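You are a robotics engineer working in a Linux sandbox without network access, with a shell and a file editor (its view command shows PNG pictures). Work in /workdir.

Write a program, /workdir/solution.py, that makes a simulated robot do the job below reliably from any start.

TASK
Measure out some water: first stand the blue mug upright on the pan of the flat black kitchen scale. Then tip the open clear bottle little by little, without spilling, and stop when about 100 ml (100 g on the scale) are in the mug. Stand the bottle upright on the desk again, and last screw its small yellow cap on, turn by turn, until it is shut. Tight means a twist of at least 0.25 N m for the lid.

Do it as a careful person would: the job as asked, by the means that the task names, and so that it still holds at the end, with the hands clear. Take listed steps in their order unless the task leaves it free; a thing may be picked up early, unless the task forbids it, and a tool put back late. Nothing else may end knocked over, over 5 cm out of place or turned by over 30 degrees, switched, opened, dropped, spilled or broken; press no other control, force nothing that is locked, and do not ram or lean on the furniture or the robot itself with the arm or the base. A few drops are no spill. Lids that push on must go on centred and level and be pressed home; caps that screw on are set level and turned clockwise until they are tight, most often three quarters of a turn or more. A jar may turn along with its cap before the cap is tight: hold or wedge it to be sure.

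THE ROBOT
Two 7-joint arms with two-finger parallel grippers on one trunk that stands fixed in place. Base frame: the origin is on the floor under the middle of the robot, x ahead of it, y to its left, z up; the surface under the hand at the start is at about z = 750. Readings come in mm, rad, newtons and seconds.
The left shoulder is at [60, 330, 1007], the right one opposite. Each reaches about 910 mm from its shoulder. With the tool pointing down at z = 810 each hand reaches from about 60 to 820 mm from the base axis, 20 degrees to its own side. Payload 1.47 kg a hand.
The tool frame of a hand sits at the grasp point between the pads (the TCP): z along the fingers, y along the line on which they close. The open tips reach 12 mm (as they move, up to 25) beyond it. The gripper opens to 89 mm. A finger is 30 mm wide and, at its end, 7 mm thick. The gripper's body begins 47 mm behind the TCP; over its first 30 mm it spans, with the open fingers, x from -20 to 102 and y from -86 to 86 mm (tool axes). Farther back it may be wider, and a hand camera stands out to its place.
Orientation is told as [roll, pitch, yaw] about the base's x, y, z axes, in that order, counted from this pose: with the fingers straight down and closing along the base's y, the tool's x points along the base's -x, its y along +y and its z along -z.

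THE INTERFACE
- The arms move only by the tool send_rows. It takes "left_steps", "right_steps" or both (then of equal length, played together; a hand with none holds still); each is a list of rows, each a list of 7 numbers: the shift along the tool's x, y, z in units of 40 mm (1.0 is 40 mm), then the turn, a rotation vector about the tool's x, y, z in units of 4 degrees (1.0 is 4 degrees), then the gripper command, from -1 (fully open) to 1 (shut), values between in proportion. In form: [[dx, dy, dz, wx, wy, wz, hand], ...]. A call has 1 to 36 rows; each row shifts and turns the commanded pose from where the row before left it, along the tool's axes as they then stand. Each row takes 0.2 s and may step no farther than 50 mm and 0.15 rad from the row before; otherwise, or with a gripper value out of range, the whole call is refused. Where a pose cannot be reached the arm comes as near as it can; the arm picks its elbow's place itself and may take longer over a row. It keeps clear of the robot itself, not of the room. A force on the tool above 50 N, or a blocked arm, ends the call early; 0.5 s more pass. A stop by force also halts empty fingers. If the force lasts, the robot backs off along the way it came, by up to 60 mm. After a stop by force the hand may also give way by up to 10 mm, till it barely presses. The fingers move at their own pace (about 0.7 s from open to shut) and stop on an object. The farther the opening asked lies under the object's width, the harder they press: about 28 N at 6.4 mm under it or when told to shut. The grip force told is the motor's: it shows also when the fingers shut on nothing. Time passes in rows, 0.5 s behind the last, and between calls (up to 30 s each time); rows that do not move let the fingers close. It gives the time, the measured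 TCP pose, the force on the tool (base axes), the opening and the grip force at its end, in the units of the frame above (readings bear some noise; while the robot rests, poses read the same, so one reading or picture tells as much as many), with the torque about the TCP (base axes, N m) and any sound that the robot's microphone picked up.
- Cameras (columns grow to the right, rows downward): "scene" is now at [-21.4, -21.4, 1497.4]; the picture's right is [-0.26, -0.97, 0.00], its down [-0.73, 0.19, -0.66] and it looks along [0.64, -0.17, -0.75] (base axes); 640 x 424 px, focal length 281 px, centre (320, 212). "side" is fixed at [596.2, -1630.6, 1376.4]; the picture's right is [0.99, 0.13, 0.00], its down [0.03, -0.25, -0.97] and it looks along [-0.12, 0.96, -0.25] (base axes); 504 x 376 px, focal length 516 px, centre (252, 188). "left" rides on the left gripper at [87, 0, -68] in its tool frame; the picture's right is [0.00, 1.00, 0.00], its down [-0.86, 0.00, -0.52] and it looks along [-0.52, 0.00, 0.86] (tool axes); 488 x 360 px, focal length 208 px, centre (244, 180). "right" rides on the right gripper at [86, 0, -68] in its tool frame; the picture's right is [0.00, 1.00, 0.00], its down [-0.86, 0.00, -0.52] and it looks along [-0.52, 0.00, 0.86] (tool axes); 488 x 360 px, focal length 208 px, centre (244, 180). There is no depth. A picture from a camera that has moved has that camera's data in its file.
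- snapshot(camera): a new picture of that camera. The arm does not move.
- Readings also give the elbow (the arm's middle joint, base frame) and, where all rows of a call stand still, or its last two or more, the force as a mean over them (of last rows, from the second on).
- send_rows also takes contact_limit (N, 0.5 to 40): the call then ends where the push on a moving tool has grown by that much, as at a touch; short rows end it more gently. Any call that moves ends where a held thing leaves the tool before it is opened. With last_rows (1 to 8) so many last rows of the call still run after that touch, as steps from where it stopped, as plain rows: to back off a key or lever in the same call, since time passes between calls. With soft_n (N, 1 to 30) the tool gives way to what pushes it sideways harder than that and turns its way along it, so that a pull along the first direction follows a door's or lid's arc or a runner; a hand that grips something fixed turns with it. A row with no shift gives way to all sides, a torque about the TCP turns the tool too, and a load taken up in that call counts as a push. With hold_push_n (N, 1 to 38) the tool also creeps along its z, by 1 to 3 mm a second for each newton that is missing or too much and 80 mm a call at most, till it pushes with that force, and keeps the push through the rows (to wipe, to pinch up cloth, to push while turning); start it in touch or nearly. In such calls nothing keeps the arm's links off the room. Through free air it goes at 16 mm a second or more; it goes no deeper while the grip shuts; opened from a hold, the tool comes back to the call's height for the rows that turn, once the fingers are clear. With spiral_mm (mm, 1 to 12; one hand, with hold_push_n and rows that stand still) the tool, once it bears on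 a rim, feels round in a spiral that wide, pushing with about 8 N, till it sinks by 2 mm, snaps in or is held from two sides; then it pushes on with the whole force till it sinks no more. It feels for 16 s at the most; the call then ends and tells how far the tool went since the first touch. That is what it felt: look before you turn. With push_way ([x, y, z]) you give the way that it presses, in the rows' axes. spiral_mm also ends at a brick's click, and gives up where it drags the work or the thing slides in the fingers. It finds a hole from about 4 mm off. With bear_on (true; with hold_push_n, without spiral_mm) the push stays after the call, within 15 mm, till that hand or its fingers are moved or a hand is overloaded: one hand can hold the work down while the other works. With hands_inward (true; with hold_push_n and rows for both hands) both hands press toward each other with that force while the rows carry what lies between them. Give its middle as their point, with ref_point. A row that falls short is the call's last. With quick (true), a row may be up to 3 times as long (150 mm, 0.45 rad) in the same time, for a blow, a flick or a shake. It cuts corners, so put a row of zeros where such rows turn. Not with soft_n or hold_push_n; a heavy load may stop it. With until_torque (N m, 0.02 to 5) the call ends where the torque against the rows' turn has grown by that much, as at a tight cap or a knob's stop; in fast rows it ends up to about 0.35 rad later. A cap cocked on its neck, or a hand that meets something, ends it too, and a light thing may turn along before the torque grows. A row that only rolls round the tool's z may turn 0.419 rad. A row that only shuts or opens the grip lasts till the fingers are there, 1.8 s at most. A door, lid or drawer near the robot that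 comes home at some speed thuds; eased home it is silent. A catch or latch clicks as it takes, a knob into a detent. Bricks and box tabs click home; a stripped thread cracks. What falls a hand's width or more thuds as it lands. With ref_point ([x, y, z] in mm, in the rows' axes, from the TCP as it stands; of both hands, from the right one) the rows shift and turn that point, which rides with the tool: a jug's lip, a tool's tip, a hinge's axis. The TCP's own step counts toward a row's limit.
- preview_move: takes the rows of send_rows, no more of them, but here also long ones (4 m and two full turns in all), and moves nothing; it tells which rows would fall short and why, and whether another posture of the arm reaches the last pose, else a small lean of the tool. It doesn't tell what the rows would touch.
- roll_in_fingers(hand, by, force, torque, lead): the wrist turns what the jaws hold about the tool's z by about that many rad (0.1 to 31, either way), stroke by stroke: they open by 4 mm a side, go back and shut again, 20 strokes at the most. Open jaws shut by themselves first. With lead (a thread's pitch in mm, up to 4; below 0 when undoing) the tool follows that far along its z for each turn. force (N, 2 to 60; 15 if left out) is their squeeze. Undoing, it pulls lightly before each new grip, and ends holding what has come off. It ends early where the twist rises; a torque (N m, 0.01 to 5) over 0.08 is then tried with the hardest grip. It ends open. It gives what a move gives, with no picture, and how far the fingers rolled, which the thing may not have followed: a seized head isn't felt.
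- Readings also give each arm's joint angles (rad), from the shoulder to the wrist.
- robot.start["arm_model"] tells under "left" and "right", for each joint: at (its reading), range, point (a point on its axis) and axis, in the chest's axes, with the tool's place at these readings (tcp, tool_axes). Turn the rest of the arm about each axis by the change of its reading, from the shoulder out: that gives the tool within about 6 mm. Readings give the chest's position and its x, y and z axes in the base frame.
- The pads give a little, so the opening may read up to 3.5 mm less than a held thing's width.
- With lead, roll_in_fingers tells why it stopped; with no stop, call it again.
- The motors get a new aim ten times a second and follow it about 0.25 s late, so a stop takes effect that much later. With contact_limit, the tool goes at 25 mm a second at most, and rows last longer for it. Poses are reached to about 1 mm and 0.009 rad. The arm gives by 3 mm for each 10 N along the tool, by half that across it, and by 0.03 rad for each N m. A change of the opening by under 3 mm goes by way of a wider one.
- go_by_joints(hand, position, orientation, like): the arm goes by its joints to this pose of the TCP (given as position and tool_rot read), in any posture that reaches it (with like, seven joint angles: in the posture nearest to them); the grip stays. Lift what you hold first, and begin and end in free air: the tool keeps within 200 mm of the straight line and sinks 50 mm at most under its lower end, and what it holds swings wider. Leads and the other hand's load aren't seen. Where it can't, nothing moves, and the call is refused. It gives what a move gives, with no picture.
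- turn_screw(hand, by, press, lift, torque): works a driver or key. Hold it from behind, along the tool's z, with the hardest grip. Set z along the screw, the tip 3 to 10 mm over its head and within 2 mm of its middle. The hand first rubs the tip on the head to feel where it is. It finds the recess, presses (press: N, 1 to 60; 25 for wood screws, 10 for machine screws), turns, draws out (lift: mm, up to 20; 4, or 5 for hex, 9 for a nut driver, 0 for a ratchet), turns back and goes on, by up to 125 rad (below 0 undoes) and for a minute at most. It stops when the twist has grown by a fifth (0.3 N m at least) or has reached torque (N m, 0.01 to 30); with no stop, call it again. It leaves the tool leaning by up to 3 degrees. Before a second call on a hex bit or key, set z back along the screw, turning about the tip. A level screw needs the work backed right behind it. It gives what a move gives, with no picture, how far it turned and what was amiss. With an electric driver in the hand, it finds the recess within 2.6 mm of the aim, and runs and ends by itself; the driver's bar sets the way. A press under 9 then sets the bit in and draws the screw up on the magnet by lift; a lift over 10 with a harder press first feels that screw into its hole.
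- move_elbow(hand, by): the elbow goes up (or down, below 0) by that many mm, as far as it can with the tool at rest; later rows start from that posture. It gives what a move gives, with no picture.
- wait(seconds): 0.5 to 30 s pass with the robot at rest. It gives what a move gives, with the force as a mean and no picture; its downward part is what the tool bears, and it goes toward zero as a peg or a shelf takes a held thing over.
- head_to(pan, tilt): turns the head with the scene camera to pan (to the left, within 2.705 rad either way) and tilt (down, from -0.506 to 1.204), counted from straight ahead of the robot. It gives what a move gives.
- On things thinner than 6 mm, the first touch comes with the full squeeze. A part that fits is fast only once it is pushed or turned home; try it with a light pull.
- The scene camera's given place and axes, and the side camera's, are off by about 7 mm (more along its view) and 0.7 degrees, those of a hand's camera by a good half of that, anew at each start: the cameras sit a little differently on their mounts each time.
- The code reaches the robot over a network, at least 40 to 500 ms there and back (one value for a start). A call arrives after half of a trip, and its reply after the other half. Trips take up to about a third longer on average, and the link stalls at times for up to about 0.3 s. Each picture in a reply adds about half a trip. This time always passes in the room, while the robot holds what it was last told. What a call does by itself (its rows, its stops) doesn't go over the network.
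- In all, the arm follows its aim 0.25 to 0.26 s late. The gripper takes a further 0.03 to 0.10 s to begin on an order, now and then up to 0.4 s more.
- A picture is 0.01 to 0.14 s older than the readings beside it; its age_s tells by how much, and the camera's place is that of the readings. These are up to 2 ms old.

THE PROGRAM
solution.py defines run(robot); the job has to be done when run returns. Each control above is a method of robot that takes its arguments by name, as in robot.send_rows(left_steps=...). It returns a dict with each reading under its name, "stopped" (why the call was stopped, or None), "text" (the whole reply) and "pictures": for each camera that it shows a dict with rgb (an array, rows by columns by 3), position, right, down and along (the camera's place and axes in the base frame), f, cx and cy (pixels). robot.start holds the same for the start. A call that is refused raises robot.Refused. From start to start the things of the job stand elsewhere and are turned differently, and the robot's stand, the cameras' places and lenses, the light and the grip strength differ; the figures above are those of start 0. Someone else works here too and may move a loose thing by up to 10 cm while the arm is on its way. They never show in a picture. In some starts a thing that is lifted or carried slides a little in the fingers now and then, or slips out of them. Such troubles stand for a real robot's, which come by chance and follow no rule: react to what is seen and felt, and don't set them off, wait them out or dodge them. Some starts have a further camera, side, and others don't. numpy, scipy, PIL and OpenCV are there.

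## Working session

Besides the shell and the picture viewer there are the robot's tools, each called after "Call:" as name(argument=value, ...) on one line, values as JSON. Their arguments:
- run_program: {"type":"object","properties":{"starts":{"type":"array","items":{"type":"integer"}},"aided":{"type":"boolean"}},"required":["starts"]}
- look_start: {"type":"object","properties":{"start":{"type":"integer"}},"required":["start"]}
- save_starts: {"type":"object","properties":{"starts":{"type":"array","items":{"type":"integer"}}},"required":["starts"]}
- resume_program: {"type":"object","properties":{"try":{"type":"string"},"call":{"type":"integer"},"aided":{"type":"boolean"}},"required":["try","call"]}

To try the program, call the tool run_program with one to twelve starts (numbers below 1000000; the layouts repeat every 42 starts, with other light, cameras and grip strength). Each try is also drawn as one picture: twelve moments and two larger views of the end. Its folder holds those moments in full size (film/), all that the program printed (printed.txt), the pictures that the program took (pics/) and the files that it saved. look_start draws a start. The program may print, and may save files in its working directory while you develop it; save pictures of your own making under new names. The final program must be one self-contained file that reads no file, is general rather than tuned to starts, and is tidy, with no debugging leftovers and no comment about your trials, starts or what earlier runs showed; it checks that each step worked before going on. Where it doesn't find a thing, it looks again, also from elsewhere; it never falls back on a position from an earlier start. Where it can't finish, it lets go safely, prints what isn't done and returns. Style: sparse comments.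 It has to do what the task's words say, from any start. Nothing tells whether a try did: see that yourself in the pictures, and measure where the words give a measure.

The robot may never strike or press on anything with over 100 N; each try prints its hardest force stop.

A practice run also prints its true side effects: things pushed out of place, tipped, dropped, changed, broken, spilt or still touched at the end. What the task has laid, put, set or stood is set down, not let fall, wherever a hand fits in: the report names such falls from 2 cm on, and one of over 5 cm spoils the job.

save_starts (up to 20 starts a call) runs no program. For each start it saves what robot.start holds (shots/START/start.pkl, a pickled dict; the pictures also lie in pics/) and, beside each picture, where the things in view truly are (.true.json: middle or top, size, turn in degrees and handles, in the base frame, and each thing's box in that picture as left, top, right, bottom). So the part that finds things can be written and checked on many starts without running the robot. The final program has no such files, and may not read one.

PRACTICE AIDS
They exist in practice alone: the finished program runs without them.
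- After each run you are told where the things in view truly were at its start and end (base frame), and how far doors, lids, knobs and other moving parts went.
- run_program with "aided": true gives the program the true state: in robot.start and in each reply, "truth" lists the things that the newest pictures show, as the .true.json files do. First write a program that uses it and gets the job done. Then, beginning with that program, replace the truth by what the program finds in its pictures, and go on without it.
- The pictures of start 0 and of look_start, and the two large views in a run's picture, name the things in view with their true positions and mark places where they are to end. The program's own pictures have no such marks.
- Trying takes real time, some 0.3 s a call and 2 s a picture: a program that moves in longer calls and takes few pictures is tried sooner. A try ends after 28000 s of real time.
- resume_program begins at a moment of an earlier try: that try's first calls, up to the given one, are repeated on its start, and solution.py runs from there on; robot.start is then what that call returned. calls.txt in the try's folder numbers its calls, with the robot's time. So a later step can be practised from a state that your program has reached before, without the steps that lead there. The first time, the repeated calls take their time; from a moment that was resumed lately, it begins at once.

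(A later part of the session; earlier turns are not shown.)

```bash
cd /workdir; ls -R runs/004_start0 | head -80; head -c 5500 runs/004_start0/printed.txt; head -20 runs/004_start0/calls.txt
```

```text
runs/004_start0:
calls.txt
film
film.png
log.pkl
pics
printed.txt
solution.py

runs/004_start0/film:
00_0s.png
01_6s.png
02_12s.png
03_20s.png
04_27s.png
05_32s.png
06_37s.png
07_45s.png
08_50s.png
09_54s.png
10_60s.png
11_63s.png

runs/004_start0/pics:
000_left.json
000_left.png
000_right.json
000_right.png
000_scene.json
000_scene.png
000_side.json
000_side.png
004_right.json
004_right.png
007_right.json
007_right.png
009_right.json
009_right.png
012_right.json
012_right.png
014_right.json
014_right.png
017_right.json
017_right.png
022_left.json
022_left.png
024_left.json
024_left.png
027_left.json
027_left.png
030_left.json
030_left.png
032_left.json
032_left.png
035_left.json
035_left.png
040_right.json
040_right.png
041_side.json
041_side.png
042_scene.json
042_scene.png
044_right.json
044_right.png
047_right.json
047_right.png
050_right.json
050_right.png
['Refused', 'start']
{'stopped': None, 'text': 'every row is in reach', 'every row is in reach': '', 'truth': [{'name': 'mug', 'centre': [411.0, -317.0, 797.0], 'size': [116.0, 78.0, 95.0], 'yaw': -129.0, 'tilt': 0, 'foot_top_z': [750.0, 845.0], 'handles': [[377.0, -359.0, 805.0]]}, {'name': 'kitchen scale pan', 'top': [498.0, -70.0, 768.0], 'size': [146.0, 140.0], 'yaw': -90.0}, {'name': 'water bottle', 'centre': [540.0, 103.0, 856.0], 'size': [64.0, 64.0, 213.0], 'yaw': -88.0, 'tilt': 0, 'foot_top_z': [750.0, 963.0]}, {'name': 'orange desk', 'centre': [717.0, 380.0, 375.0], 'size': [1900.0, 773.0, 750.0], 'yaw': -90.0, 'tilt': 0, 'foot_top_z': [0.0, 750.0]}, {'name': 'kitchen scale tare button', 'centre': [394.0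, -125.0, 769.0], 'handles': [[394.0, -125.0, 771.0]], 'moves': 'slides', 'axis': [0.0, 0.0, -1.0], 'now': -0.0, 'shut_open': [0.0, 2.0]}, {'name': 'kitchen scale', 'centre': [480.0, -70.0, 759.0], 'size': [170.0, 220.0, 18.0], 'yaw': -90.0, 'tilt': 0, 'foot_top_z': [750.0, 768.0]}, {'name': 'lid', 'centre': [450.0, 200.0, 756.0], 'size': [32.0, 32.0, 13.0], 'yaw': -90.0, 'tilt': 0, 'foot_top_z': [750.0, 763.0]}], 'pictures': {}}
left 2.1 err [-1.4  1.5  0.7] [-0.002  0.    -0.001] None [] [0.99, -0.801, -0.574, 2.009, -0.412, 1.824, -2.686] 1.7
clock: 2.1
left_position: [348.6, 351.5, 1150.7]
left_tool_rot: [-0.002, 0.0, -0.001]
left_ft_force: [0.8, 0.4, -0.4]
left_torque: [0.0, -0.01, 0.02]
left_opening: 89.0
left_gripper_force: 0.1
left_joint angles: [0.99, -0.801, -0.574, 2.009, -0.412, 1.824, -2.686]
left_elbow: [-12.3, 493.4, 1242.9]
right_position: [357.4, -160.1, 1099.7]
right_tool_rot: [0.0, 0.0, 0.0]
right_ft_force: [-1.0, 0.5, 0.0]
right_torque: [0.01, 0.01, 0.01]
right_opening: 88.9
right_gripper_force: 0.1
right_joint angles: [1.0, -0.49, -0.356, 2.089, -0.166, 1.517, -2.449]
right_elbow: [24.1, -420.6, 1287.0]
left joints allow a turn about the tool's z of: [1.396, -6.283]
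chest position: [-0.0, 0.0, 1007.3]
chest axes: [[1.0, 0.0, 0.0], [0.0, 1.0, 0.0], [0.0, 0.0, 1.0]]
head pan, tilt: [-0.26, 0.853] ['stopped', 'text', 'clock', 'left_position', 'left_tool_rot', 'left_ft_force', 'left_torque', 'left_opening', 'left_gripper_force', 'left_joint angles', 'left_elbow', 'right_position', 'right_tool_rot', 'right_ft_force', 'right_torque', 'right_opening', 'right_gripper_force', 'right_joint angles', 'right_elbow', "left joints allow a turn about the tool's z of", 'chest position', 'chest axes', 'head pan, tilt', 'truth', 'pictures']
right 3.4 err [-0.4  0.5 -0.1] [0.    0.003 0.   ] None [] [0.962, -0.382, -0.511, 2.128, -0.187, 1.358, -2.62] 0.9
taken ['stopped', 'text', 'taken', 'truth', 'pictures'] 0.8942441940307617
right 6.2 err [0.9 0.  0.4] [ 0.002  0.001 -0.001] None [] [0.789, -0.236, -0.429, 2.169, -0.103, 1.189, -1.686] 1.9
right 9.0 err [-0.1 -1.1 -0.2] [-0.002 -0.003 -0.004] None [] [0.7, -0.253, -0.216, 2.204, -0.061, 1.185, -0.531] 2.2
right 11.8 err [ 0.8  0.4 -0.3] [ 0.    -0.006  0.006] None [] [0.546, -0.384, -0.157, 2.321, -0.065, 1.196, 0.419] 2.2
right 15.5 err [-0.9  0.2  0.5] [0.005 0.008 0.004] None [] [0.663, -0.225, -0.244, 2.32, -0.387, 1.222, -0.979] 4.0
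right 20.1 err [ 0.1 -1.  -1.6] [-0.001 -0.003 -0.005] None [] [0.747, 0.234, -0.44, 1.806, 0.222, 1.545, -2.894] 5.2
clock: 23.1
left_position: [348.7, 351.3, 1150.6]
left_tool_rot: [0.0, 0.0, 0.0]
left_ft_force: [0.2, -0.1, -0.3]
left_mean force: [0.11, -0.16, -0.06]
left_torque: [0.0, -0.01, 0.0]
left_opening: 89.0
left_gripper_force: 0.1
left_joint angles: [0.988, -0.799, -0.572, 2.009, -0.414, 1.824, -2.684]
left_elbow: [-17.9, 495.4, 1241.2]
right_position: [450.1, -151.0, 948.5]
right_tool_rot: [-0.001, 0.433, -0.005]
right_ft_force: [0.1, -0.3, 0.3]
right_mean force: [-0.03, -0.14, -0.03]
right_torque: [-0.02, -0.01, -0.02]
right_opening: 88.9
right_gripper_force: 0.0
right_joint angles: [0.747, 0.234, -0.44, 1.805, 0.222, 1.545, -2.894]
right_elbow: [160.1, -269.8, 1279.1]
chest position: [-0.0, 0.0, 1007.3]
chest axes: [[1.0, 0.0, 0.0], [0.0, 1.0, 0.0], [0.0, 0.0, 1.0]]
head pan, tilt: [-0.26, 0.853]
right 26.8 err [-1.1  3.9  2.1] [-0.003 -0.007  0.002] None [] [0.618, -0.668, -0.396, 2.026, -0.25, 1.733, -2.885] 4.9
left 28.9 err [ 2.3  0.4 -1.3] [-0.     0.002  0.002] None [] [1.18, -0.426, -0.667, 2.033, -0.26, 1.456, -2.552] 2.7
left 31.7 err [-0.9 -1.9  1.2] [ 0.002 -0.001 -0.007] None [] [0.979, -0.283, -0.569, 2.042, -0.157, 1.342, -1.637] 3.8
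left 34.7 err [ 0.6  0.3 -0.8] [-0.003  0.001  0.004] None [] [0.902, -0.283, -0.386, 2.072, -0.105, 1.332, -0.489] 2.8
left 37.5 err [-0.2  0.5 -0.9] [ 0.    -0.004  0.002] None [] [0.714, -0.414, -0.286, 2.192, -0.119, 1.347, 0.478] 1.9
left 41.1 err [-0.3 -0.3  0.2] [ 0.002  0.006 -0.005] None [] [0.859, -0.291, -0.386, 2.164, -0.417, 1.44, -0.984] 2.6
left 45.0 err [ 0.9 -0.1  0.2] [-0.01  -0.003  0.005] None [] [0.932, 0.14, -0.834, 1.747, 0.148, 1.733, -3.067] 2.6
left 46.8 err [ 0.8 -1.1  0.7] [ 0.007  0.002 -0.005] None [] [1.084, -0.361, -0.499, 2.112, -0.18, 1.36, -2.494] 1.3
right 50.1 err [ 0.8 -1.1 -1.5] [ 0.     0.005 -0.005] None [] [0.318, -0.426, -0.07, 2.073, -0.028, 1.496, -1.311] 2.4
right 53.5 err [-0.9 -0.3  0.2] [ 0.001 -0.007  0.004] None [] [0.625, -0.386, -0.768, 2.525, 1.297, 1.494, -2.224] 3.1
left 55.9 err [0.7 1.3 0.8] [ 0.007 -0.002  0.002] None [] [1.061, -0.307, -0.534, 2.36, -0.185, 1.059, -2.501] 1.2
left 59.5 err [-1.8 -0.4 -2.1] [-0.003 -0.     0.003] None [] [0.813, -0.281, -0.305, 2.375, -0.094, 1.035, -01 0.1 s preview_move
2 2.1 s send_rows
3 3.4 s send_rows
4 3.6 s snapshot
5 6.2 s send_rows
6 6.4 s snapshot
7 9.0 s send_rows
8 9.2 s snapshot
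9 11.8 s send_rows
10 12.0 s snapshot
11 15.5 s send_rows
12 15.7 s snapshot
13 20.1 s send_rows
14 20.3 s snapshot
15 23.1 s wait
16 26.8 s send_rows
17 28.9 s send_rows
18 29.1 s snapshot
19 31.7 s send_rows
20 31.9 s snapshot
```

View /workdir/runs/004_start0/film.png

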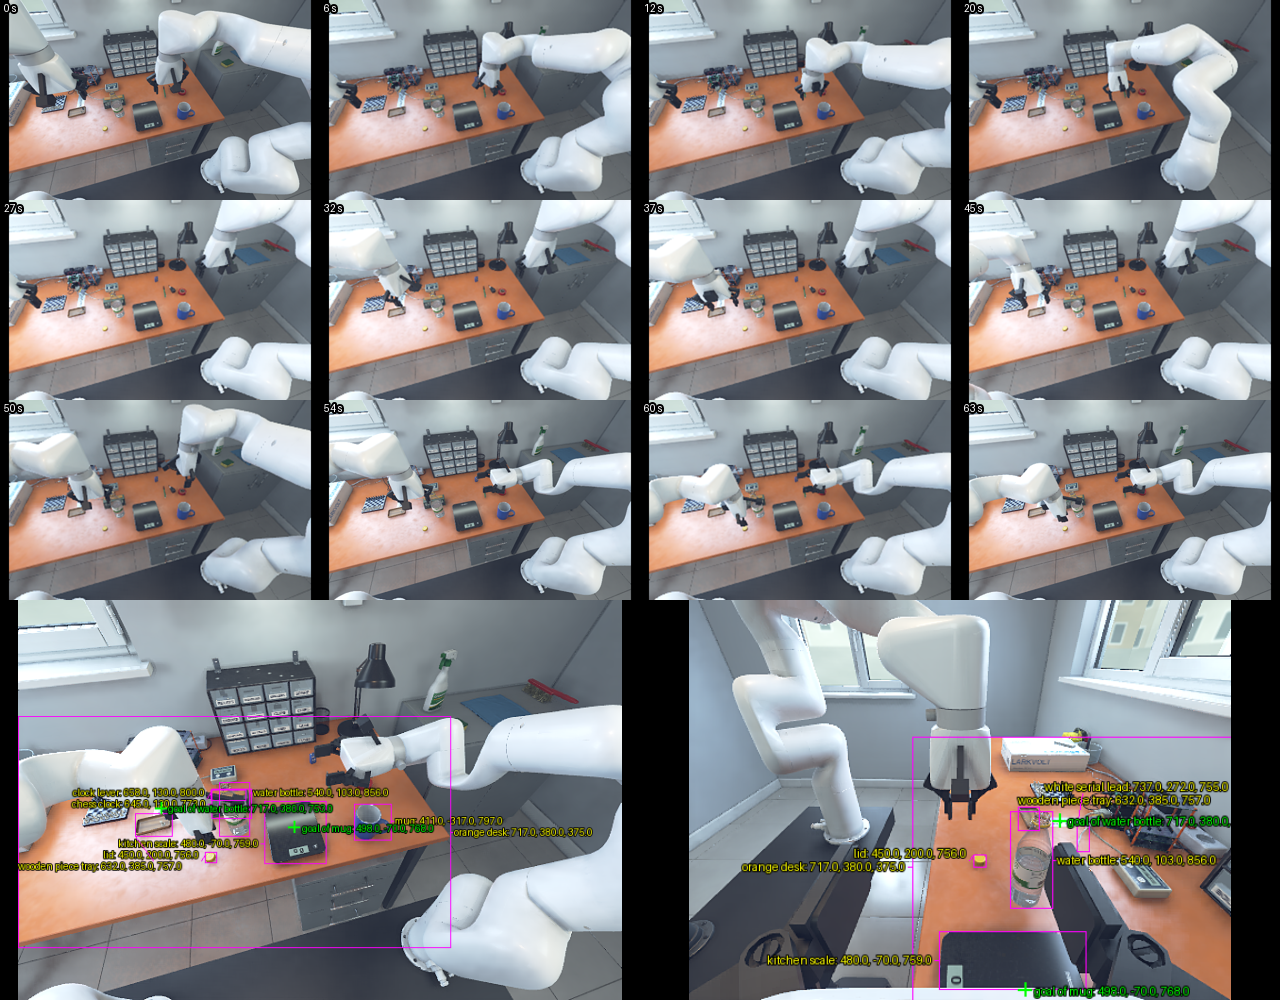

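```bash
cd /workdir; cat > dev/mont.py <<'E'
import sys,numpy as np
from PIL import Image,ImageDraw
def mont(files,cols=3,k=1.0,out='/workdir/dev/m.png'):
    ims=[]
    for f in files:
        im=Image.open(f).convert('RGB') if isinstance(f,str) else Image.fromarray(f).convert('RGB')
        im=im.resize((int(im.width*k),int(im.height*k)),Image.BICUBIC)
        if isinstance(f,str): ImageDraw.Draw(im).text((3,3),f.split('/')[-1],fill=(255,0,255))
        ims.append(im)
    w=max(i.width for i in ims);h=max(i.height for i in ims)
    M=Image.new('RGB',(w*min(cols,len(ims)),h*((len(ims)+cols-1)//cols)))
    for i,im in enumerate(ims): M.paste(im,(w*(i%cols),h*(i//cols)))
    M.save(out)
if __name__=='__main__': mont(sys.argv[3:],int(sys.argv[1]),float(sys.argv[2]))
E
cd runs/004_start0/pics; python3 /workdir/dev/mont.py 3 1 044_right.png 047_right.png 041_side.png 014_right.png 027_left.png 032_left.png
```

```text
(no output)
```

View /workdir/dev/m.png

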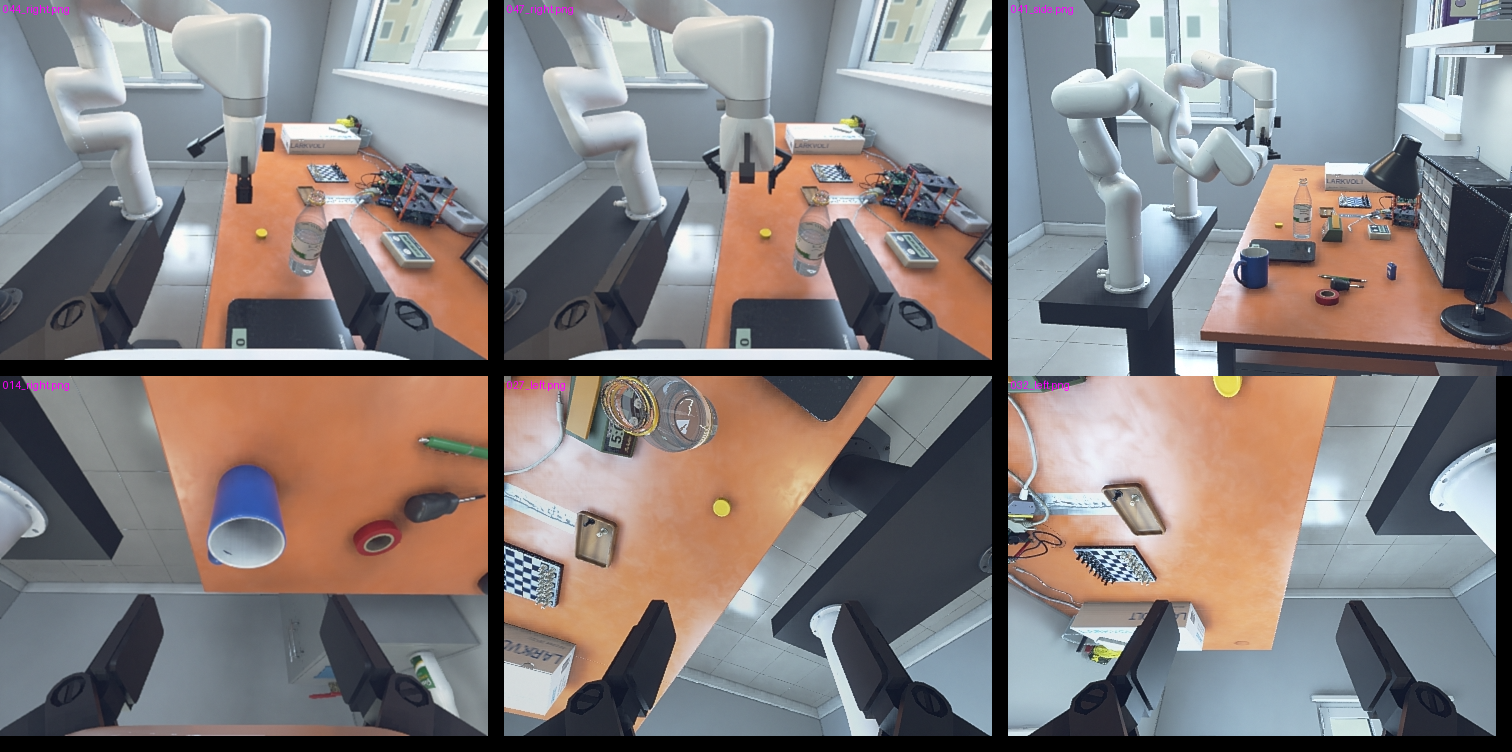

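```bash
cd /workdir/dev; cat > ba0.py <<'E'
import pickle,numpy as np,cv2,time,itertools,sys
from scipy.spatial.transform import Rotation as Rot
from scipy.optimize import least_squares
R0=np.diag([-1.,1,-1])
log=pickle.load(open('../runs/004_start0/log.pkl','rb'))
for h in ('right','left'):
    V=[]
    for c,r,st in log[:12]:
        if c!=h: continue
        p=r['pictures'][c]
        Rt=Rot.from_euler('xyz',st[h+'_tool_rot']).as_matrix()@R0; t=np.array(st[h+'_position'])
        Rc=np.array([p['right'],p['down'],p['along']]).T
        print(np.round(Rt.T@(p['position']-t),2),np.round(Rot.from_matrix(Rt.T@Rc).as_rotvec(),4),p['age_s'])
        V.append((p['position'],Rc,p['rgb'],p['f']))
    sift=cv2.SIFT_create(contrastThreshold=0.02)
    mask=np.full((360,488),255,np.uint8); mask[205:,:190]=0; mask[205:,300:]=0; mask[315:]=0
    t0=time.time()
    F=[sift.detectAndCompute(cv2.cvtColor(v[2],cv2.COLOR_RGB2GRAY),mask) for v in V]
    M=[]
    for i,j in itertools.combinations(range(len(V)),2):
        m=cv2.BFMatcher().knnMatch(F[i][1],F[j][1],k=2)
        m=[a for a,b in m if a.distance<0.75*b.distance]
        M+=[(i,j,*F[i][0][a.queryIdx].pt,*F[j][0][a.trainIdx].pt) for a in m]
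    M=np.array(M); print(len(M),time.time()-t0)
    P=np.array([v[0] for v in V]);RR=np.array([v[1] for v in V])
    def res(x,M):
        x=np.r_[x,np.zeros(10-len(x))]
        dR=Rot.from_rotvec(x[3:6]*0.01).as_matrix()
        out=[]
        for k,c in ((0,2),(1,4)):
            I=M[:,k].astype(int); uv=(M[:,c:c+2]+0.25-[244,180]-x[8:10])/(V[0][3]+x[6]); uv=uv*(1+x[7]*0.01*(uv**2).sum(1))[:,None]
            d=np.c_[uv,np.ones(len(M))]; d/=np.linalg.norm(d,axis=1)[:,None]
            out+=[P[I]+RR[I]@x[:3],np.einsum('nij,nj->ni',RR[I],d@dR.T)]
        p1,d1,p2,d2=out; b=p2-p1
        e=(np.cross(d1,d2)*b).sum(1)
        return 207*e/np.sqrt((np.cross(b,d1)**2).sum(1)+(np.cross(b,d2)**2).sum(1))
    for n in (6,8,10):
        x=np.zeros(n)
        for th in (6,2,1):
            m=M[abs(res(x,M))<th]
            s=least_squares(res,x,args=(m,),loss='cauchy',f_scale=th/4); x=s.x
        r=res(x,m); sd=np.sqrt(np.diag(np.linalg.inv(s.jac.T@s.jac)))*r.std()
        print(len(m),'rms',r.std().round(3),np.round(x,2),np.round(sd,2))
E
python3 ba0.py
```

```text
[ 86.9    0.5  -67.74] [-0.4265 -0.4274  1.5287] 0.032
[ 86.85  -0.46 -67.43] [-0.4264 -0.4257  1.5261] 0.036
[ 86.64  -0.18 -67.6 ] [-0.4254 -0.4274  1.5251] 0.041
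[ 86.61  -0.32 -67.68] [-0.4281 -0.427   1.5275] 0.032
[ 86.87   0.2  -67.67] [-0.4263 -0.4277  1.5298] 0.021
[ 86.65   0.18 -67.8 ] [-0.4251 -0.4263  1.5291] 0.032
304 0.18035340309143066
112 rms 0.313 [ 0.56  0.71 -0.41 -0.19  0.24 -0.67] [0.26 0.19 0.64 0.09 0.11 0.27]
113 rms 0.317 [ 1.21  1.21 -1.93 -0.1   0.03 -0.57  0.38 -0.53] [0.5  0.41 1.2  0.1  0.18 0.28 0.76 0.29]
113 rms 0.315 [ 1.18  1.17 -1.9  -0.14 -0.09 -0.56  0.39 -0.44 -0.31  0.03] [0.53 0.44 1.28 0.43 0.32 0.28 0.79 0.42 0.64 0.91]
[ 86.93   0.17 -66.63] [-0.4259 -0.426   1.5318] 0.045
[ 85.8    0.81 -67.57] [-0.4262 -0.4243  1.5268] 0.036
[ 85.95  -0.59 -67.83] [-0.4275 -0.4247  1.5277] 0.047
[ 86.67  -0.76 -67.75] [-0.4272 -0.4287  1.5299] 0.018
[ 86.39   0.4  -67.41] [-0.425  -0.4287  1.5282] 0.031
[ 86.51   0.45 -67.76] [-0.4266 -0.4244  1.5286] 0.04
213 0.1342785358428955
103 rms 0.429 [-1.22  5.02 -0.8   1.12 -0.8  -0.46] [0.45 0.98 0.96 0.32 0.21 0.34]
102 rms 0.386 [ -2.01   4.27 -10.93   0.86  -0.83  -0.33   3.53  -1.39] [0.47 0.67 1.35 0.22 0.19 0.25 0.95 0.49]
103 rms 0.385 [ -1.47   4.12 -10.87   0.98  -1.46  -0.16   3.68  -1.75  -1.19  -0.52] [0.64 0.72 1.25 0.51 0.51 0.31 1.02 0.65 0.94 1.43]
```

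```bash
cd /workdir; cat > dev/proto_base.py <<'E'
import numpy as np, pickle, time
from scipy.spatial.transform import Rotation as Rot
R0=np.diag([-1.,1,-1])
np.set_printoptions(suppress=True,linewidth=200)
def pose(r,h):
    return np.array(r[h+'_position'],float), Rot.from_euler('xyz',r[h+'_tool_rot']).as_matrix()@R0
def Rz(a): return Rot.from_euler('z',a,degrees=True).as_matrix()
def Ry(a): return Rot.from_euler('y',a,degrees=True).as_matrix()
def down(cam,pitch=0): return Rz(cam)@Ry(-pitch)@np.diag([1.,-1,-1])
def U(a): return np.array([np.cos(np.radians(a)),np.sin(np.radians(a)),0])
class B:
    def __init__(s,robot):
        s.robot=robot; s.r=robot.start; s.log=[]; s.T={}; s.g={h:(-1 if s.r[h+'_gripper_force']<3 else 1) for h in ('left','right')}; s.tr(s.r)
    def tr(s,r):
        for t in r.get('truth',[]): s.T[t['name']]=t
    def show(s,h,tag=''):
        r=s.r
        print(tag,h[0],r['clock'],r[h+'_position'],r[h+'_tool_rot'],'F',r.get(h+'_mean force',r[h+'_ft_force']),r[h+'_torque'],'o',r[h+'_opening'],r[h+'_gripper_force'],'q',np.round(r[h+'_joint angles'],2),'e',np.round(r[h+'_elbow']),r['stopped'] or '',[l for l in r['text'].split('\n') if not l.startswith(('left','right','chest','head','clock'))])
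    def path(s,h,poses,step=25,turn=0.13,still=0,tag='',**kw):
        p0,Ra=pose(s.r,h); rows=[]
        for p,R in poses:
            p=np.array(p,float); w=Rot.from_matrix(Ra.T@R).as_rotvec()
            n=int(max(1,np.ceil(np.linalg.norm(p-p0)/step),np.ceil(np.linalg.norm(w)/turn)))
            Rc=Ra
            for i in range(n):
                rows.append([*(Rc.T@(p-p0)/n/40),*(np.degrees(w/n)/4),s.g[h]]); Rc=Rc@Rot.from_rotvec(w/n).as_matrix()
            p0,Ra=p,R
        rows+=[[0]*6+[s.g[h]]]*still
        for i in range(0,len(rows),36):
            s.rows(h,rows[i:i+36],tag,**kw)
            if s.r['stopped']: break
    def rows(s,h,rows,tag='',**kw):
        s.r=s.robot.send_rows(**{h+'_steps':[[float(x) for x in r] for r in rows]},**kw); s.show(h,tag)
    def move(s,h,p,R=None,**kw): s.path(h,[(p,pose(s.r,h)[1] if R is None else R)],**kw)
    def grip(s,h,g):
        s.g[h]=g; s.rows(h,[[0]*6+[g]]*2,'grip')
    def snap(s,c,tag=''):
        r=s.robot.snapshot(camera=c); s.tr(r)
        s.log.append((c,tag,r['pictures'][c],r.get('truth'),{k:v for k,v in s.r.items() if k!='pictures'}))
    def wait(s,h,t):
        s.r=s.robot.wait(seconds=t); s.show(h,'wait')
    def save(s): pickle.dump(s.log,open('log.pkl','wb'))
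def run(robot):
    b=B(robot)
    try: job(b)
    finally: b.save()
E
cat > dev/p1.py <<'E'
def job(b):
    T=b.T; L,R='left','right'
    m=np.array(T['mug']['centre']); hy=T['mug']['yaw']; pan=np.array(T['kitchen scale pan']['top']); bo=np.array(T['water bottle']['centre']); cap=np.array(T['lid']['centre'])
    print(T['mug'])
    b.move(L,[400,250,1100],down(-120))
    cam=(hy+180)%360
    b.move(R,[*m[:2],950],down(cam)); b.snap(R,'mug')
    b.move(R,[*m[:2],880],down(cam)); b.snap(R,'mug')
    for i in range(3): b.rows(R,[[0]*6+[-1]],'zero')
    for i in range(4): b.rows(R,[[0.5/40,0,0,0,0,0,-1]],'x.5')
    for i in range(4): b.rows(R,[[-0.5/40,0,0,0,0,0,-1]],'x-.5')
    for i in range(3): b.move(R,[*m[:2],880],down(cam))
    b.snap(R,'mug'); b.snap('side')
E
cat dev/proto_base.py dev/p1.py > solution.py
```

```text
(no output)
```

Call:
run_program(starts=[0], aided=true)

```text
start 0: the program ran to its end; ended at 22 s after 21 calls; force stops 0; side effects: none; picture: runs/005_start0/film.png
truly, at the start (base frame, mm): mug middle [411.0, -317.0, 797.0], turned -129.0 degrees; kitchen scale pan top [498.0, -70.0, 768.0], turned -90.0 degrees; water bottle middle [540.0, 103.0, 856.0], turned -88.0 degrees; orange desk middle [717.0, 380.0, 375.0], turned -90.0 degrees; kitchen scale tare button middle [394.0, -125.0, 769.0], slid to -0.0 (shut 0.0, open 2.0); kitchen scale middle [480.0, -70.0, 759.0], turned -90.0 degrees; lid middle [450.0, 200.0, 756.0], turned -90.0 degrees
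truly, at the end (base frame, mm): mug middle [411.0, -317.0, 797.0], turned -129.0 degrees; kitchen scale pan top [498.0, -70.0, 768.0], turned -90.0 degrees; water bottle middle [540.0, 103.0, 856.0], turned -88.0 degrees; orange desk middle [717.0, 380.0, 375.0], turned -90.0 degrees; kitchen scale tare button middle [394.0, -125.0, 769.0], slid to -0.0 (shut 0.0, open 2.0); insulating tape middle [625.0, -380.0, 759.0], turned -90.0 degrees; kitchen scale middle [480.0, -70.0, 759.0], turned -90.0 degrees; stubby screwdriver middle [680.0, -310.0, 766.0], turned 10.0 degrees; pen middle [670.0, -250.0, 755.0], turned -10.0 degrees; lid middle [450.0, 200.0, 756.0], turned -90.0 degrees; top desk pedestal drawer middle [563.0, -250.0, 503.0], slid to 0.0 (shut 0.0, open 455.0); clock lever middle [658.0, 130.0, 800.0], turned to 3.5 degrees (shut -4.0, open 4.0); block battery middle [810.0, -220.0, 774.0], turned -70.0 degrees; chess clock middle [645.0, 130.0, 773.0], turned -90.0 degrees; wooden piece tray middle [632.0, 385.0, 757.0], turned -86.0 degrees
truly, parts that move: kitchen scale tare button slides from 0 (shut) to 2 (open) mm: -0 at the start, -0 to -0 on the way, -0 at the end; clock lever turns from -4 (shut) to 4 (open) degrees: 3.5 at the start, 3.5 to 3.5 on the way, 3.5 at the end; top desk pedestal drawer slides from 0 (shut) to 455 (open) mm: 0 at the start, 0 to 0 on the way, 0 at the end
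, -316.2, 877.8] [0.002, 0.002, -2.244] F [0.17, -0.06, -0.25] [-0.04, 0.01, 0.01] o 88.9 0.0 q [ 0.36 -0.28 -0.33  2.6  -0.12  0.82 -0.76] e [  34. -359. 1299.]  []
zero r 10.5 [411.2, -316.2, 877.7] [0.002, 0.002, -2.244] F [-0.03, -0.29, -0.1] [0.02, 0.04, 0.01] o 88.9 0.1 q [ 0.36 -0.28 -0.33  2.6  -0.12  0.82 -0.76] e [  34. -359. 1299.]  []
zero r 11.4 [411.1, -316.2, 877.7] [0.002, 0.002, -2.244] F [-0.02, -0.53, 0.2] [0.01, 0.01, -0.02] o 88.9 0.1 q [ 0.36 -0.28 -0.33  2.6  -0.12  0.82 -0.76] e [  34. -359. 1299.]  []
x.5 r 12.3 [411.2, -316.2, 877.7] [0.002, 0.002, -2.244] F [-1.1, 0.0, 0.7] [-0.01, 0.03, 0.06] o 88.9 0.0 q [ 0.36 -0.28 -0.33  2.6  -0.12  0.82 -0.76] e [  34. -359. 1299.]  []
x.5 r 13.2 [411.2, -315.1, 878.0] [0.002, 0.002, -2.244] F [0.6, 0.2, 0.0] [0.02, -0.01, -0.01] o 88.9 0.0 q [ 0.37 -0.28 -0.32  2.6  -0.12  0.82 -0.76] e [  34. -359. 1299.]  []
x.5 r 14.2 [411.4, -314.1, 879.1] [0.002, 0.002, -2.244] F [-0.8, -0.8, 0.6] [0.01, -0.01, -0.02] o 88.9 0.1 q [ 0.37 -0.28 -0.32  2.59 -0.12  0.82 -0.76] e [  34. -359. 1299.]  []
x.5 r 15.1 [412.4, -314.3, 878.8] [0.002, 0.002, -2.244] F [-0.4, 0.1, -0.3] [0.0, 0.01, 0.0] o 88.9 0.0 q [ 0.37 -0.28 -0.32  2.59 -0.12  0.82 -0.76] e [  36. -358. 1300.]  []
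x-.5 r 16.0 [411.1, -314.3, 878.9] [0.002, 0.002, -2.244] F [-0.3, -0.9, -0.7] [0.0, 0.01, 0.02] o 88.9 0.0 q [ 0.37 -0.28 -0.32  2.59 -0.12  0.82 -0.76] e [  37. -359. 1304.]  []
x-.5 r 16.9 [411.3, -315.2, 878.8] [0.002, 0.002, -2.244] F [0.5, 0.2, -1.0] [-0.02, 0.01, -0.03] o 88.9 0.1 q [ 0.37 -0.29 -0.32  2.59 -0.12  0.82 -0.76] e [  37. -359. 1304.]  []
x-.5 r 17.9 [411.3, -315.1, 878.8] [0.002, 0.002, -2.244] F [-0.5, 0.0, 0.8] [0.01, 0.0, -0.01] o 88.9 0.1 q [ 0.37 -0.29 -0.32  2.59 -0.12  0.82 -0.76] e [  37. -359. 1304.]  []
x-.5 r 18.8 [411.1, -316.3, 879.2] [0.002, 0.002, -2.244] F [-0.8, 0.8, 0.2] [0.01, 0.04, 0.04] o 88.9 0.1 q [ 0.36 -0.29 -0.32  2.6  -0.12  0.82 -0.76] e [  35. -360. 1301.]  []
 r 19.7 [412.3, -316.3, 880.0] [0.005, -0.005, -2.253] F [0.1, -0.6, 0.6] [0.02, 0.02, 0.01] o 88.9 0.1 q [ 0.36 -0.28 -0.32  2.59 -0.13  0.83 -0.74] e [  34. -357. 1301.]  []
 r 20.6 [410.1, -317.6, 879.8] [-0.005, -0.002, -2.253] F [-0.4, -0.1, -0.1] [-0.01, 0.01, 0.02] o 88.9 0.2 q [ 0.36 -0.29 -0.33  2.59 -0.12  0.83 -0.76] e [  32. -361. 1302.]  []
 r 21.5 [411.3, -316.6, 879.7] [0.002, 0.002, -2.253] F [-0.1, 0.5, -0.3] [0.01, 0.04, -0.01] o 88.9 0.1 q [ 0.36 -0.29 -0.32  2.59 -0.12  0.82 -0.75] e [  32. -361. 1302.]  []
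```

```bash
cd /workdir; cat > dev/p1.py <<'E'
def job(b):
    T=b.T; L,R='left','right'
    b.move(L,[400,300,1100],down(-120))
    b.move(R,[430,-70,830],down(180)); b.snap(R,'a')
    for i in range(6): b.rows(R,[[0,0.5/40,0,0,0,0,-1]],'y.5'); b.snap(R,'y')
    for i in range(6): b.rows(R,[[0,0,0,0,0,0.2/4,-1]],'w.2'); b.snap(R,'w')
    for i in range(4): b.move(R,[430,-70,830],down(180)); b.snap(R,'m')
    b.wait(R,2); b.snap(R,'m')
    for c,p,pi in ((135,[420,-70,860],0),(90,[400,-90,830],0),(45,[400,-100,900],0),(0,[370,-70,850],0),(-60,[380,-50,850],0),(-90,[400,-50,850],15),(-90,[400,-150,850],-20),(-90,[400,-100,1050],0)):
        b.move(R,p,down(c,pi)); b.snap(R,'c')
E
cat dev/proto_base.py dev/p1.py > solution.py
```

```text
(no output)
```

Call:
run_program(starts=[0], aided=true)

```text
start 0: the program ran to its end; ended at 48 s after 53 calls; force stops 0; side effects: none; picture: runs/006_start0/film.png
truly, at the start (base frame, mm): mug middle [411.0, -317.0, 797.0], turned -129.0 degrees; kitchen scale pan top [498.0, -70.0, 768.0], turned -90.0 degrees; water bottle middle [540.0, 103.0, 856.0], turned -88.0 degrees; orange desk middle [717.0, 380.0, 375.0], turned -90.0 degrees; kitchen scale tare button middle [394.0, -125.0, 769.0], slid to -0.0 (shut 0.0, open 2.0); kitchen scale middle [480.0, -70.0, 759.0], turned -90.0 degrees; lid middle [450.0, 200.0, 756.0], turned -90.0 degrees
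truly, at the end (base frame, mm): mug middle [411.0, -317.0, 797.0], turned -129.0 degrees; kitchen scale pan top [498.0, -70.0, 768.0], turned -90.0 degrees; water bottle middle [540.0, 103.0, 856.0], turned -88.0 degrees; orange desk middle [717.0, 380.0, 375.0], turned -90.0 degrees; kitchen scale tare button middle [394.0, -125.0, 769.0], slid to -0.0 (shut 0.0, open 2.0); kitchen scale middle [480.0, -70.0, 759.0], turned -90.0 degrees; lid middle [450.0, 200.0, 756.0], turned -90.0 degrees; pen middle [670.0, -250.0, 755.0], turned -10.0 degrees; wooden piece tray middle [632.0, 385.0, 757.0], turned -86.0 degrees; clock lever middle [658.0, 130.0, 800.0], turned to 3.5 degrees (shut -4.0, open 4.0); chess clock middle [645.0, 130.0, 773.0], turned -90.0 degrees; stubby screwdriver middle [680.0, -310.0, 766.0], turned 10.0 degrees
truly, parts that move: kitchen scale tare button slides from 0 (shut) to 2 (open) mm: -0 at the start, -0 to -0 on the way, -0 at the end; clock lever turns from -4 (shut) to 4 (open) degrees: 3.5 at the start, 3.5 to 3.5 on the way, 3.5 at the end; top desk pedestal drawer slides from 0 (shut) to 455 (open) mm: 0 at the start, 0 to 0 on the way, 0 at the end; clock reset key slides from 0 (shut) to 2 (open) mm: -0 at the start, -0 to -0 on the way, -0 at the end
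-0.39  2.28  0.1   0.7  -2.58] e [ 130. -259. 1287.]  []
w.2 r 20.4 [430.7, -66.6, 829.6] [0.0, 0.0, -0.017] F [0.4, -0.2, 1.4] [-0.03, 0.03, 0.01] o 88.9 0.0 q [ 1.01  0.17 -0.39  2.28  0.1   0.7  -2.58] e [ 132. -255. 1288.]  []
 r 21.6 [430.6, -70.0, 829.8] [0.0, 0.0, -0.003] F [0.4, 0.4, 0.2] [0.02, -0.01, 0.0] o 88.9 0.1 q [ 1.    0.17 -0.39  2.29  0.1   0.7  -2.6 ] e [ 130. -256. 1287.]  []
 r 23.0 [429.6, -70.0, 830.1] [0.0, 0.0, -0.002] F [1.0, -0.4, -0.9] [0.01, -0.01, -0.01] o 88.9 0.0 q [ 1.    0.16 -0.39  2.29  0.1   0.7  -2.6 ] e [ 127. -260. 1287.]  []
 r 24.2 [429.8, -70.0, 830.3] [0.0, 0.0, -0.002] F [-0.1, 0.5, -0.3] [0.01, 0.04, -0.01] o 88.9 0.1 q [ 1.    0.16 -0.39  2.29  0.1   0.7  -2.6 ] e [ 127. -260. 1287.]  []
 r 25.5 [429.8, -70.0, 830.3] [0.0, 0.0, -0.002] F [-0.2, 0.2, -0.4] [-0.04, 0.01, -0.01] o 88.9 0.0 q [ 1.    0.16 -0.39  2.29  0.1   0.7  -2.6 ] e [ 127. -260. 1287.]  []
wait r 28.5 [429.8, -70.0, 830.3] [0.0, 0.0, -0.002] F [0.07, -0.01, 0.01] [0.0, 0.01, -0.02] o 88.9 0.1 q [ 1.    0.16 -0.39  2.29  0.1   0.7  -2.6 ] e [ 127. -260. 1287.]  []
 r 31.0 [420.0, -71.1, 859.7] [0.005, -0.002, -0.777] F [-0.7, -0.5, -0.1] [0.02, -0.01, 0.03] o 88.9 0.0 q [ 1.05  0.07 -0.43  2.3   0.04  0.77 -1.77] e [ 113. -284. 1293.]  []
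 r 33.4 [399.7, -89.0, 830.0] [-0.004, -0.003, -1.578] F [-0.3, 0.2, 0.7] [-0.02, -0.01, 0.0] o 88.9 0.1 q [ 1.05  0.06 -0.43  2.42  0.04  0.68 -0.97] e [ 112. -286. 1295.]  []
 r 35.6 [401.0, -100.4, 901.4] [-0.007, 0.002, -2.354] F [0.0, -1.0, -1.0] [0.03, 0.01, -0.03] o 88.9 0.0 q [ 1.12 -0.13 -0.52  2.36 -0.07  0.89 -0.14] e [  86. -337. 1304.]  []
 r 38.0 [369.8, -69.9, 848.9] [0.009, 0.002, -3.14] F [-0.1, 0.8, -0.4] [-0.02, 0.05, 0.03] o 88.9 0.1 q [ 1.1  -0.03 -0.4   2.44 -0.03  0.73  0.72] e [  95. -304. 1302.]  []
 r 40.9 [379.4, -49.7, 849.5] [-0.002, 0.0, 2.092] F [0.3, 0.6, -0.6] [0.01, 0.0, 0.0] o 88.9 0.1 q [ 1.08  0.03 -0.36  2.38  0.02  0.73  1.76] e [ 103. -286. 1296.]  []
 r 42.9 [400.5, -51.2, 849.4] [0.002, 0.258, 1.574] F [-0.4, -0.1, 0.3] [0.0, 0.0, 0.02] o 88.9 0.0 q [ 1.21  0.22 -0.46  2.14 -0.11  0.99  2.39] e [ 119. -237. 1283.]  []
 r 44.9 [399.1, -148.7, 851.7] [-0.003, -0.353, 1.573] F [-0.2, -0.4, -0.2] [-0.03, -0.04, -0.02] o 88.9 0.1 q [ 1.06 -0.2  -0.69  2.64  0.38  0.56  1.62] e [  79. -361. 1301.]  []
 r 47.7 [399.3, -99.7, 1049.0] [0.004, 0.005, 1.564] F [0.6, 0.3, 0.3] [0.01, -0.02, 0.04] o 88.9 0.1 q [ 0.97 -0.24 -0.33  2.05 -0.08  1.33  2.25] e [  62. -358. 1304.]  []
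```

```bash
cd /workdir/dev; cat > a1.py <<'E'
import pickle,numpy as np,cv2
from scipy.spatial.transform import Rotation as Rot
from mont import mont
np.set_printoptions(suppress=True,linewidth=200)
R0=np.diag([-1.,1,-1])
log=pickle.load(open('../runs/006_start0/log.pkl','rb'))
h='right'
Mt=np.array([86.6,0,-67.7]); a=np.arcsin(0.5161); MR=np.array([[0,1,0],[-np.cos(a),0,-np.sin(a)],[-np.sin(a),0,np.cos(a)]]).T
def lcd(p,C,Rc):
    k=4; gx,gy=np.meshgrid(np.arange(360,430,1/k),np.arange(-112,-28,1/k))
    X=np.stack([gx,gy,0*gx+768.5],-1); q=(X-C)@Rc
    u=q[...,0]/q[...,2]*p['f']+243.5; v=q[...,1]/q[...,2]*p['f']+179.5
    im=cv2.remap(p['rgb'],u.astype('f'),v.astype('f'),cv2.INTER_LINEAR)
    g=im[...,1]; _,m=cv2.threshold(g,0,255,cv2.THRESH_OTSU)
    c=max(cv2.findContours(m,0,1)[0],key=cv2.contourArea); M=cv2.moments(cv2.convexHull(c))
    return np.round([360+M['m10']/M['m00']/k,-112+M['m01']/M['m00']/k,np.degrees(0.5*np.arctan2(2*M['mu11'],M['mu02']-M['mu20'])),np.sqrt(12*M['mu20']/M['m00'])/k,np.sqrt(12*M['mu02']/M['m00'])/k],2)
for c,tag,p,tr,st in log:
    Rt=Rot.from_euler('xyz',st[h+'_tool_rot']).as_matrix()@R0; t=np.array(st[h+'_position'])
    Rc=np.array([p['right'],p['down'],p['along']]).T
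    print(tag,t,np.round(p['position']-Rc@MR.T@Mt,1),'cam',lcd(p,p['position'],Rc),'tool',lcd(p,t+Rt@Mt,Rt@MR)[:3])
mont([l[2]['rgb'] for l in log[-9::2]]+[log[-2][2]['rgb']],3)
E
python3 a1.py
```

```text
a [430.1 -70.3 830.3] [429.7 -69.9 830.7] cam [392.33 -71.14  -0.02  24.08  59.73] tool [392.59 -71.58   0.01]
y [429.8 -69.9 830.6] [429.7 -70.  830.8] cam [392.38 -71.07  -0.03  24.16  59.61] tool [392.39 -71.05  -0.05]
y [429.9 -69.1 829.6] [430.  -68.9 829.8] cam [392.39 -71.05  -0.07  24.14  59.63] tool [392.24 -71.33   0.08]
y [430.3 -67.9 829.8] [430.2 -67.9 829.8] cam [392.57 -71.03   0.27  24.13  59.64] tool [392.62 -71.04   0.04]
y [430.3 -68.  829.8] [430.2 -68.  829.8] cam [392.49 -71.09   0.08  23.97  59.69] tool [392.52 -71.08  -0.09]
y [430.3 -68.  829.8] [430.1 -68.  829.8] cam [392.4  -71.04  -0.02  24.1   59.64] tool [392.63 -71.05   0.04]
y [429.7 -66.4 829.8] [429.5 -66.2 829.9] cam [392.48 -70.97   0.08  23.94  59.9 ] tool [392.5  -71.13  -0.01]
w [429.8 -66.6 829.8] [429.6 -66.3 829.9] cam [392.38 -70.95  -0.06  23.74  59.88] tool [392.52 -71.23  -0.01]
w [429.8 -66.6 829.8] [429.6 -66.4 829.8] cam [392.32 -71.1    0.08  24.12  59.66] tool [392.51 -71.29   0.03]
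w [429.8 -66.6 829.8] [429.6 -66.4 829.8] cam [392.35 -71.12   0.03  24.19  59.64] tool [392.51 -71.29   0.04]
w [429.8 -66.6 829.8] [429.6 -66.4 829.8] cam [392.32 -71.1    0.08  24.12  59.67] tool [392.51 -71.29   0.04]
w [429.8 -66.6 829.8] [429.7 -66.3 829.7] cam [392.36 -70.83  -0.01  24.17  59.61] tool [392.5  -71.2   -0.01]
w [430.7 -66.6 829.6] [430.7 -66.8 829.7] cam [392.49 -71.1    0.11  24.25  59.57] tool [392.36 -70.91   0.04]
m [430.6 -70.  829.8] [430.3 -70.1 829.8] cam [392.6  -71.09   0.1   24.2   59.68] tool [392.87 -70.94  -0.  ]
m [429.6 -70.  830.1] [429.8 -70.1 830.3] cam [392.4  -71.06  -0.09  24.15  59.66] tool [392.15 -71.04  -0.07]
m [429.8 -70.  830.3] [429.7 -69.7 830.2] cam [392.25 -70.88   0.    23.99  59.72] tool [392.39 -71.07  -0.07]
m [429.8 -70.  830.3] [429.7 -69.7 830.2] cam [392.25 -70.88   0.01  23.99  59.73] tool [392.39 -71.07  -0.02]
m [429.8 -70.  830.3] [429.7 -69.7 830.2] cam [392.25 -70.88   0.    23.99  59.72] tool [392.39 -71.07  -0.06]
c [420.  -71.1 859.7] [420.  -71.2 859.7] cam [391.87 -69.75   0.    24.23  59.95] tool [391.88 -69.52   0.05]
c [399.7 -89.  830. ] [399.2 -89.2 830.2] cam [392.48 -68.4    0.09  24.43  59.79] tool [392.98 -67.92   0.13]
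c [ 401.  -100.4  901.4] [ 400.6 -100.3  901.4] cam [393.75 -68.47   0.01  24.95  60.85] tool [394.49 -68.05  -0.02]
c [369.8 -69.9 848.9] [369.4 -70.  849.2] cam [393.27 -63.21  -4.05  27.52  68.46] tool [393.91 -63.08  -4.  ]
c [379.4 -49.7 849.5] [379.4 -49.6 849.6] cam [395.37 -70.24  -0.05  24.61  60.15] tool [395.48 -70.5    0.22]
c [400.5 -51.2 849.4] [400.  -50.7 849.4] cam [394.75 -71.5   -0.01  24.48  60.46] tool [395.38 -71.99  -0.01]
c [ 399.1 -148.7  851.7] [ 399.1 -148.8  852. ] cam [394.89 -72.16  -0.36  24.56  60.28] tool [394.7  -72.21  -0.52]
c [ 399.3  -99.7 1049. ] [ 399.4  -99.3 1049.1] cam [394.55 -71.61   0.1   25.05  60.37] tool [394.58 -72.34  -0.04]
```

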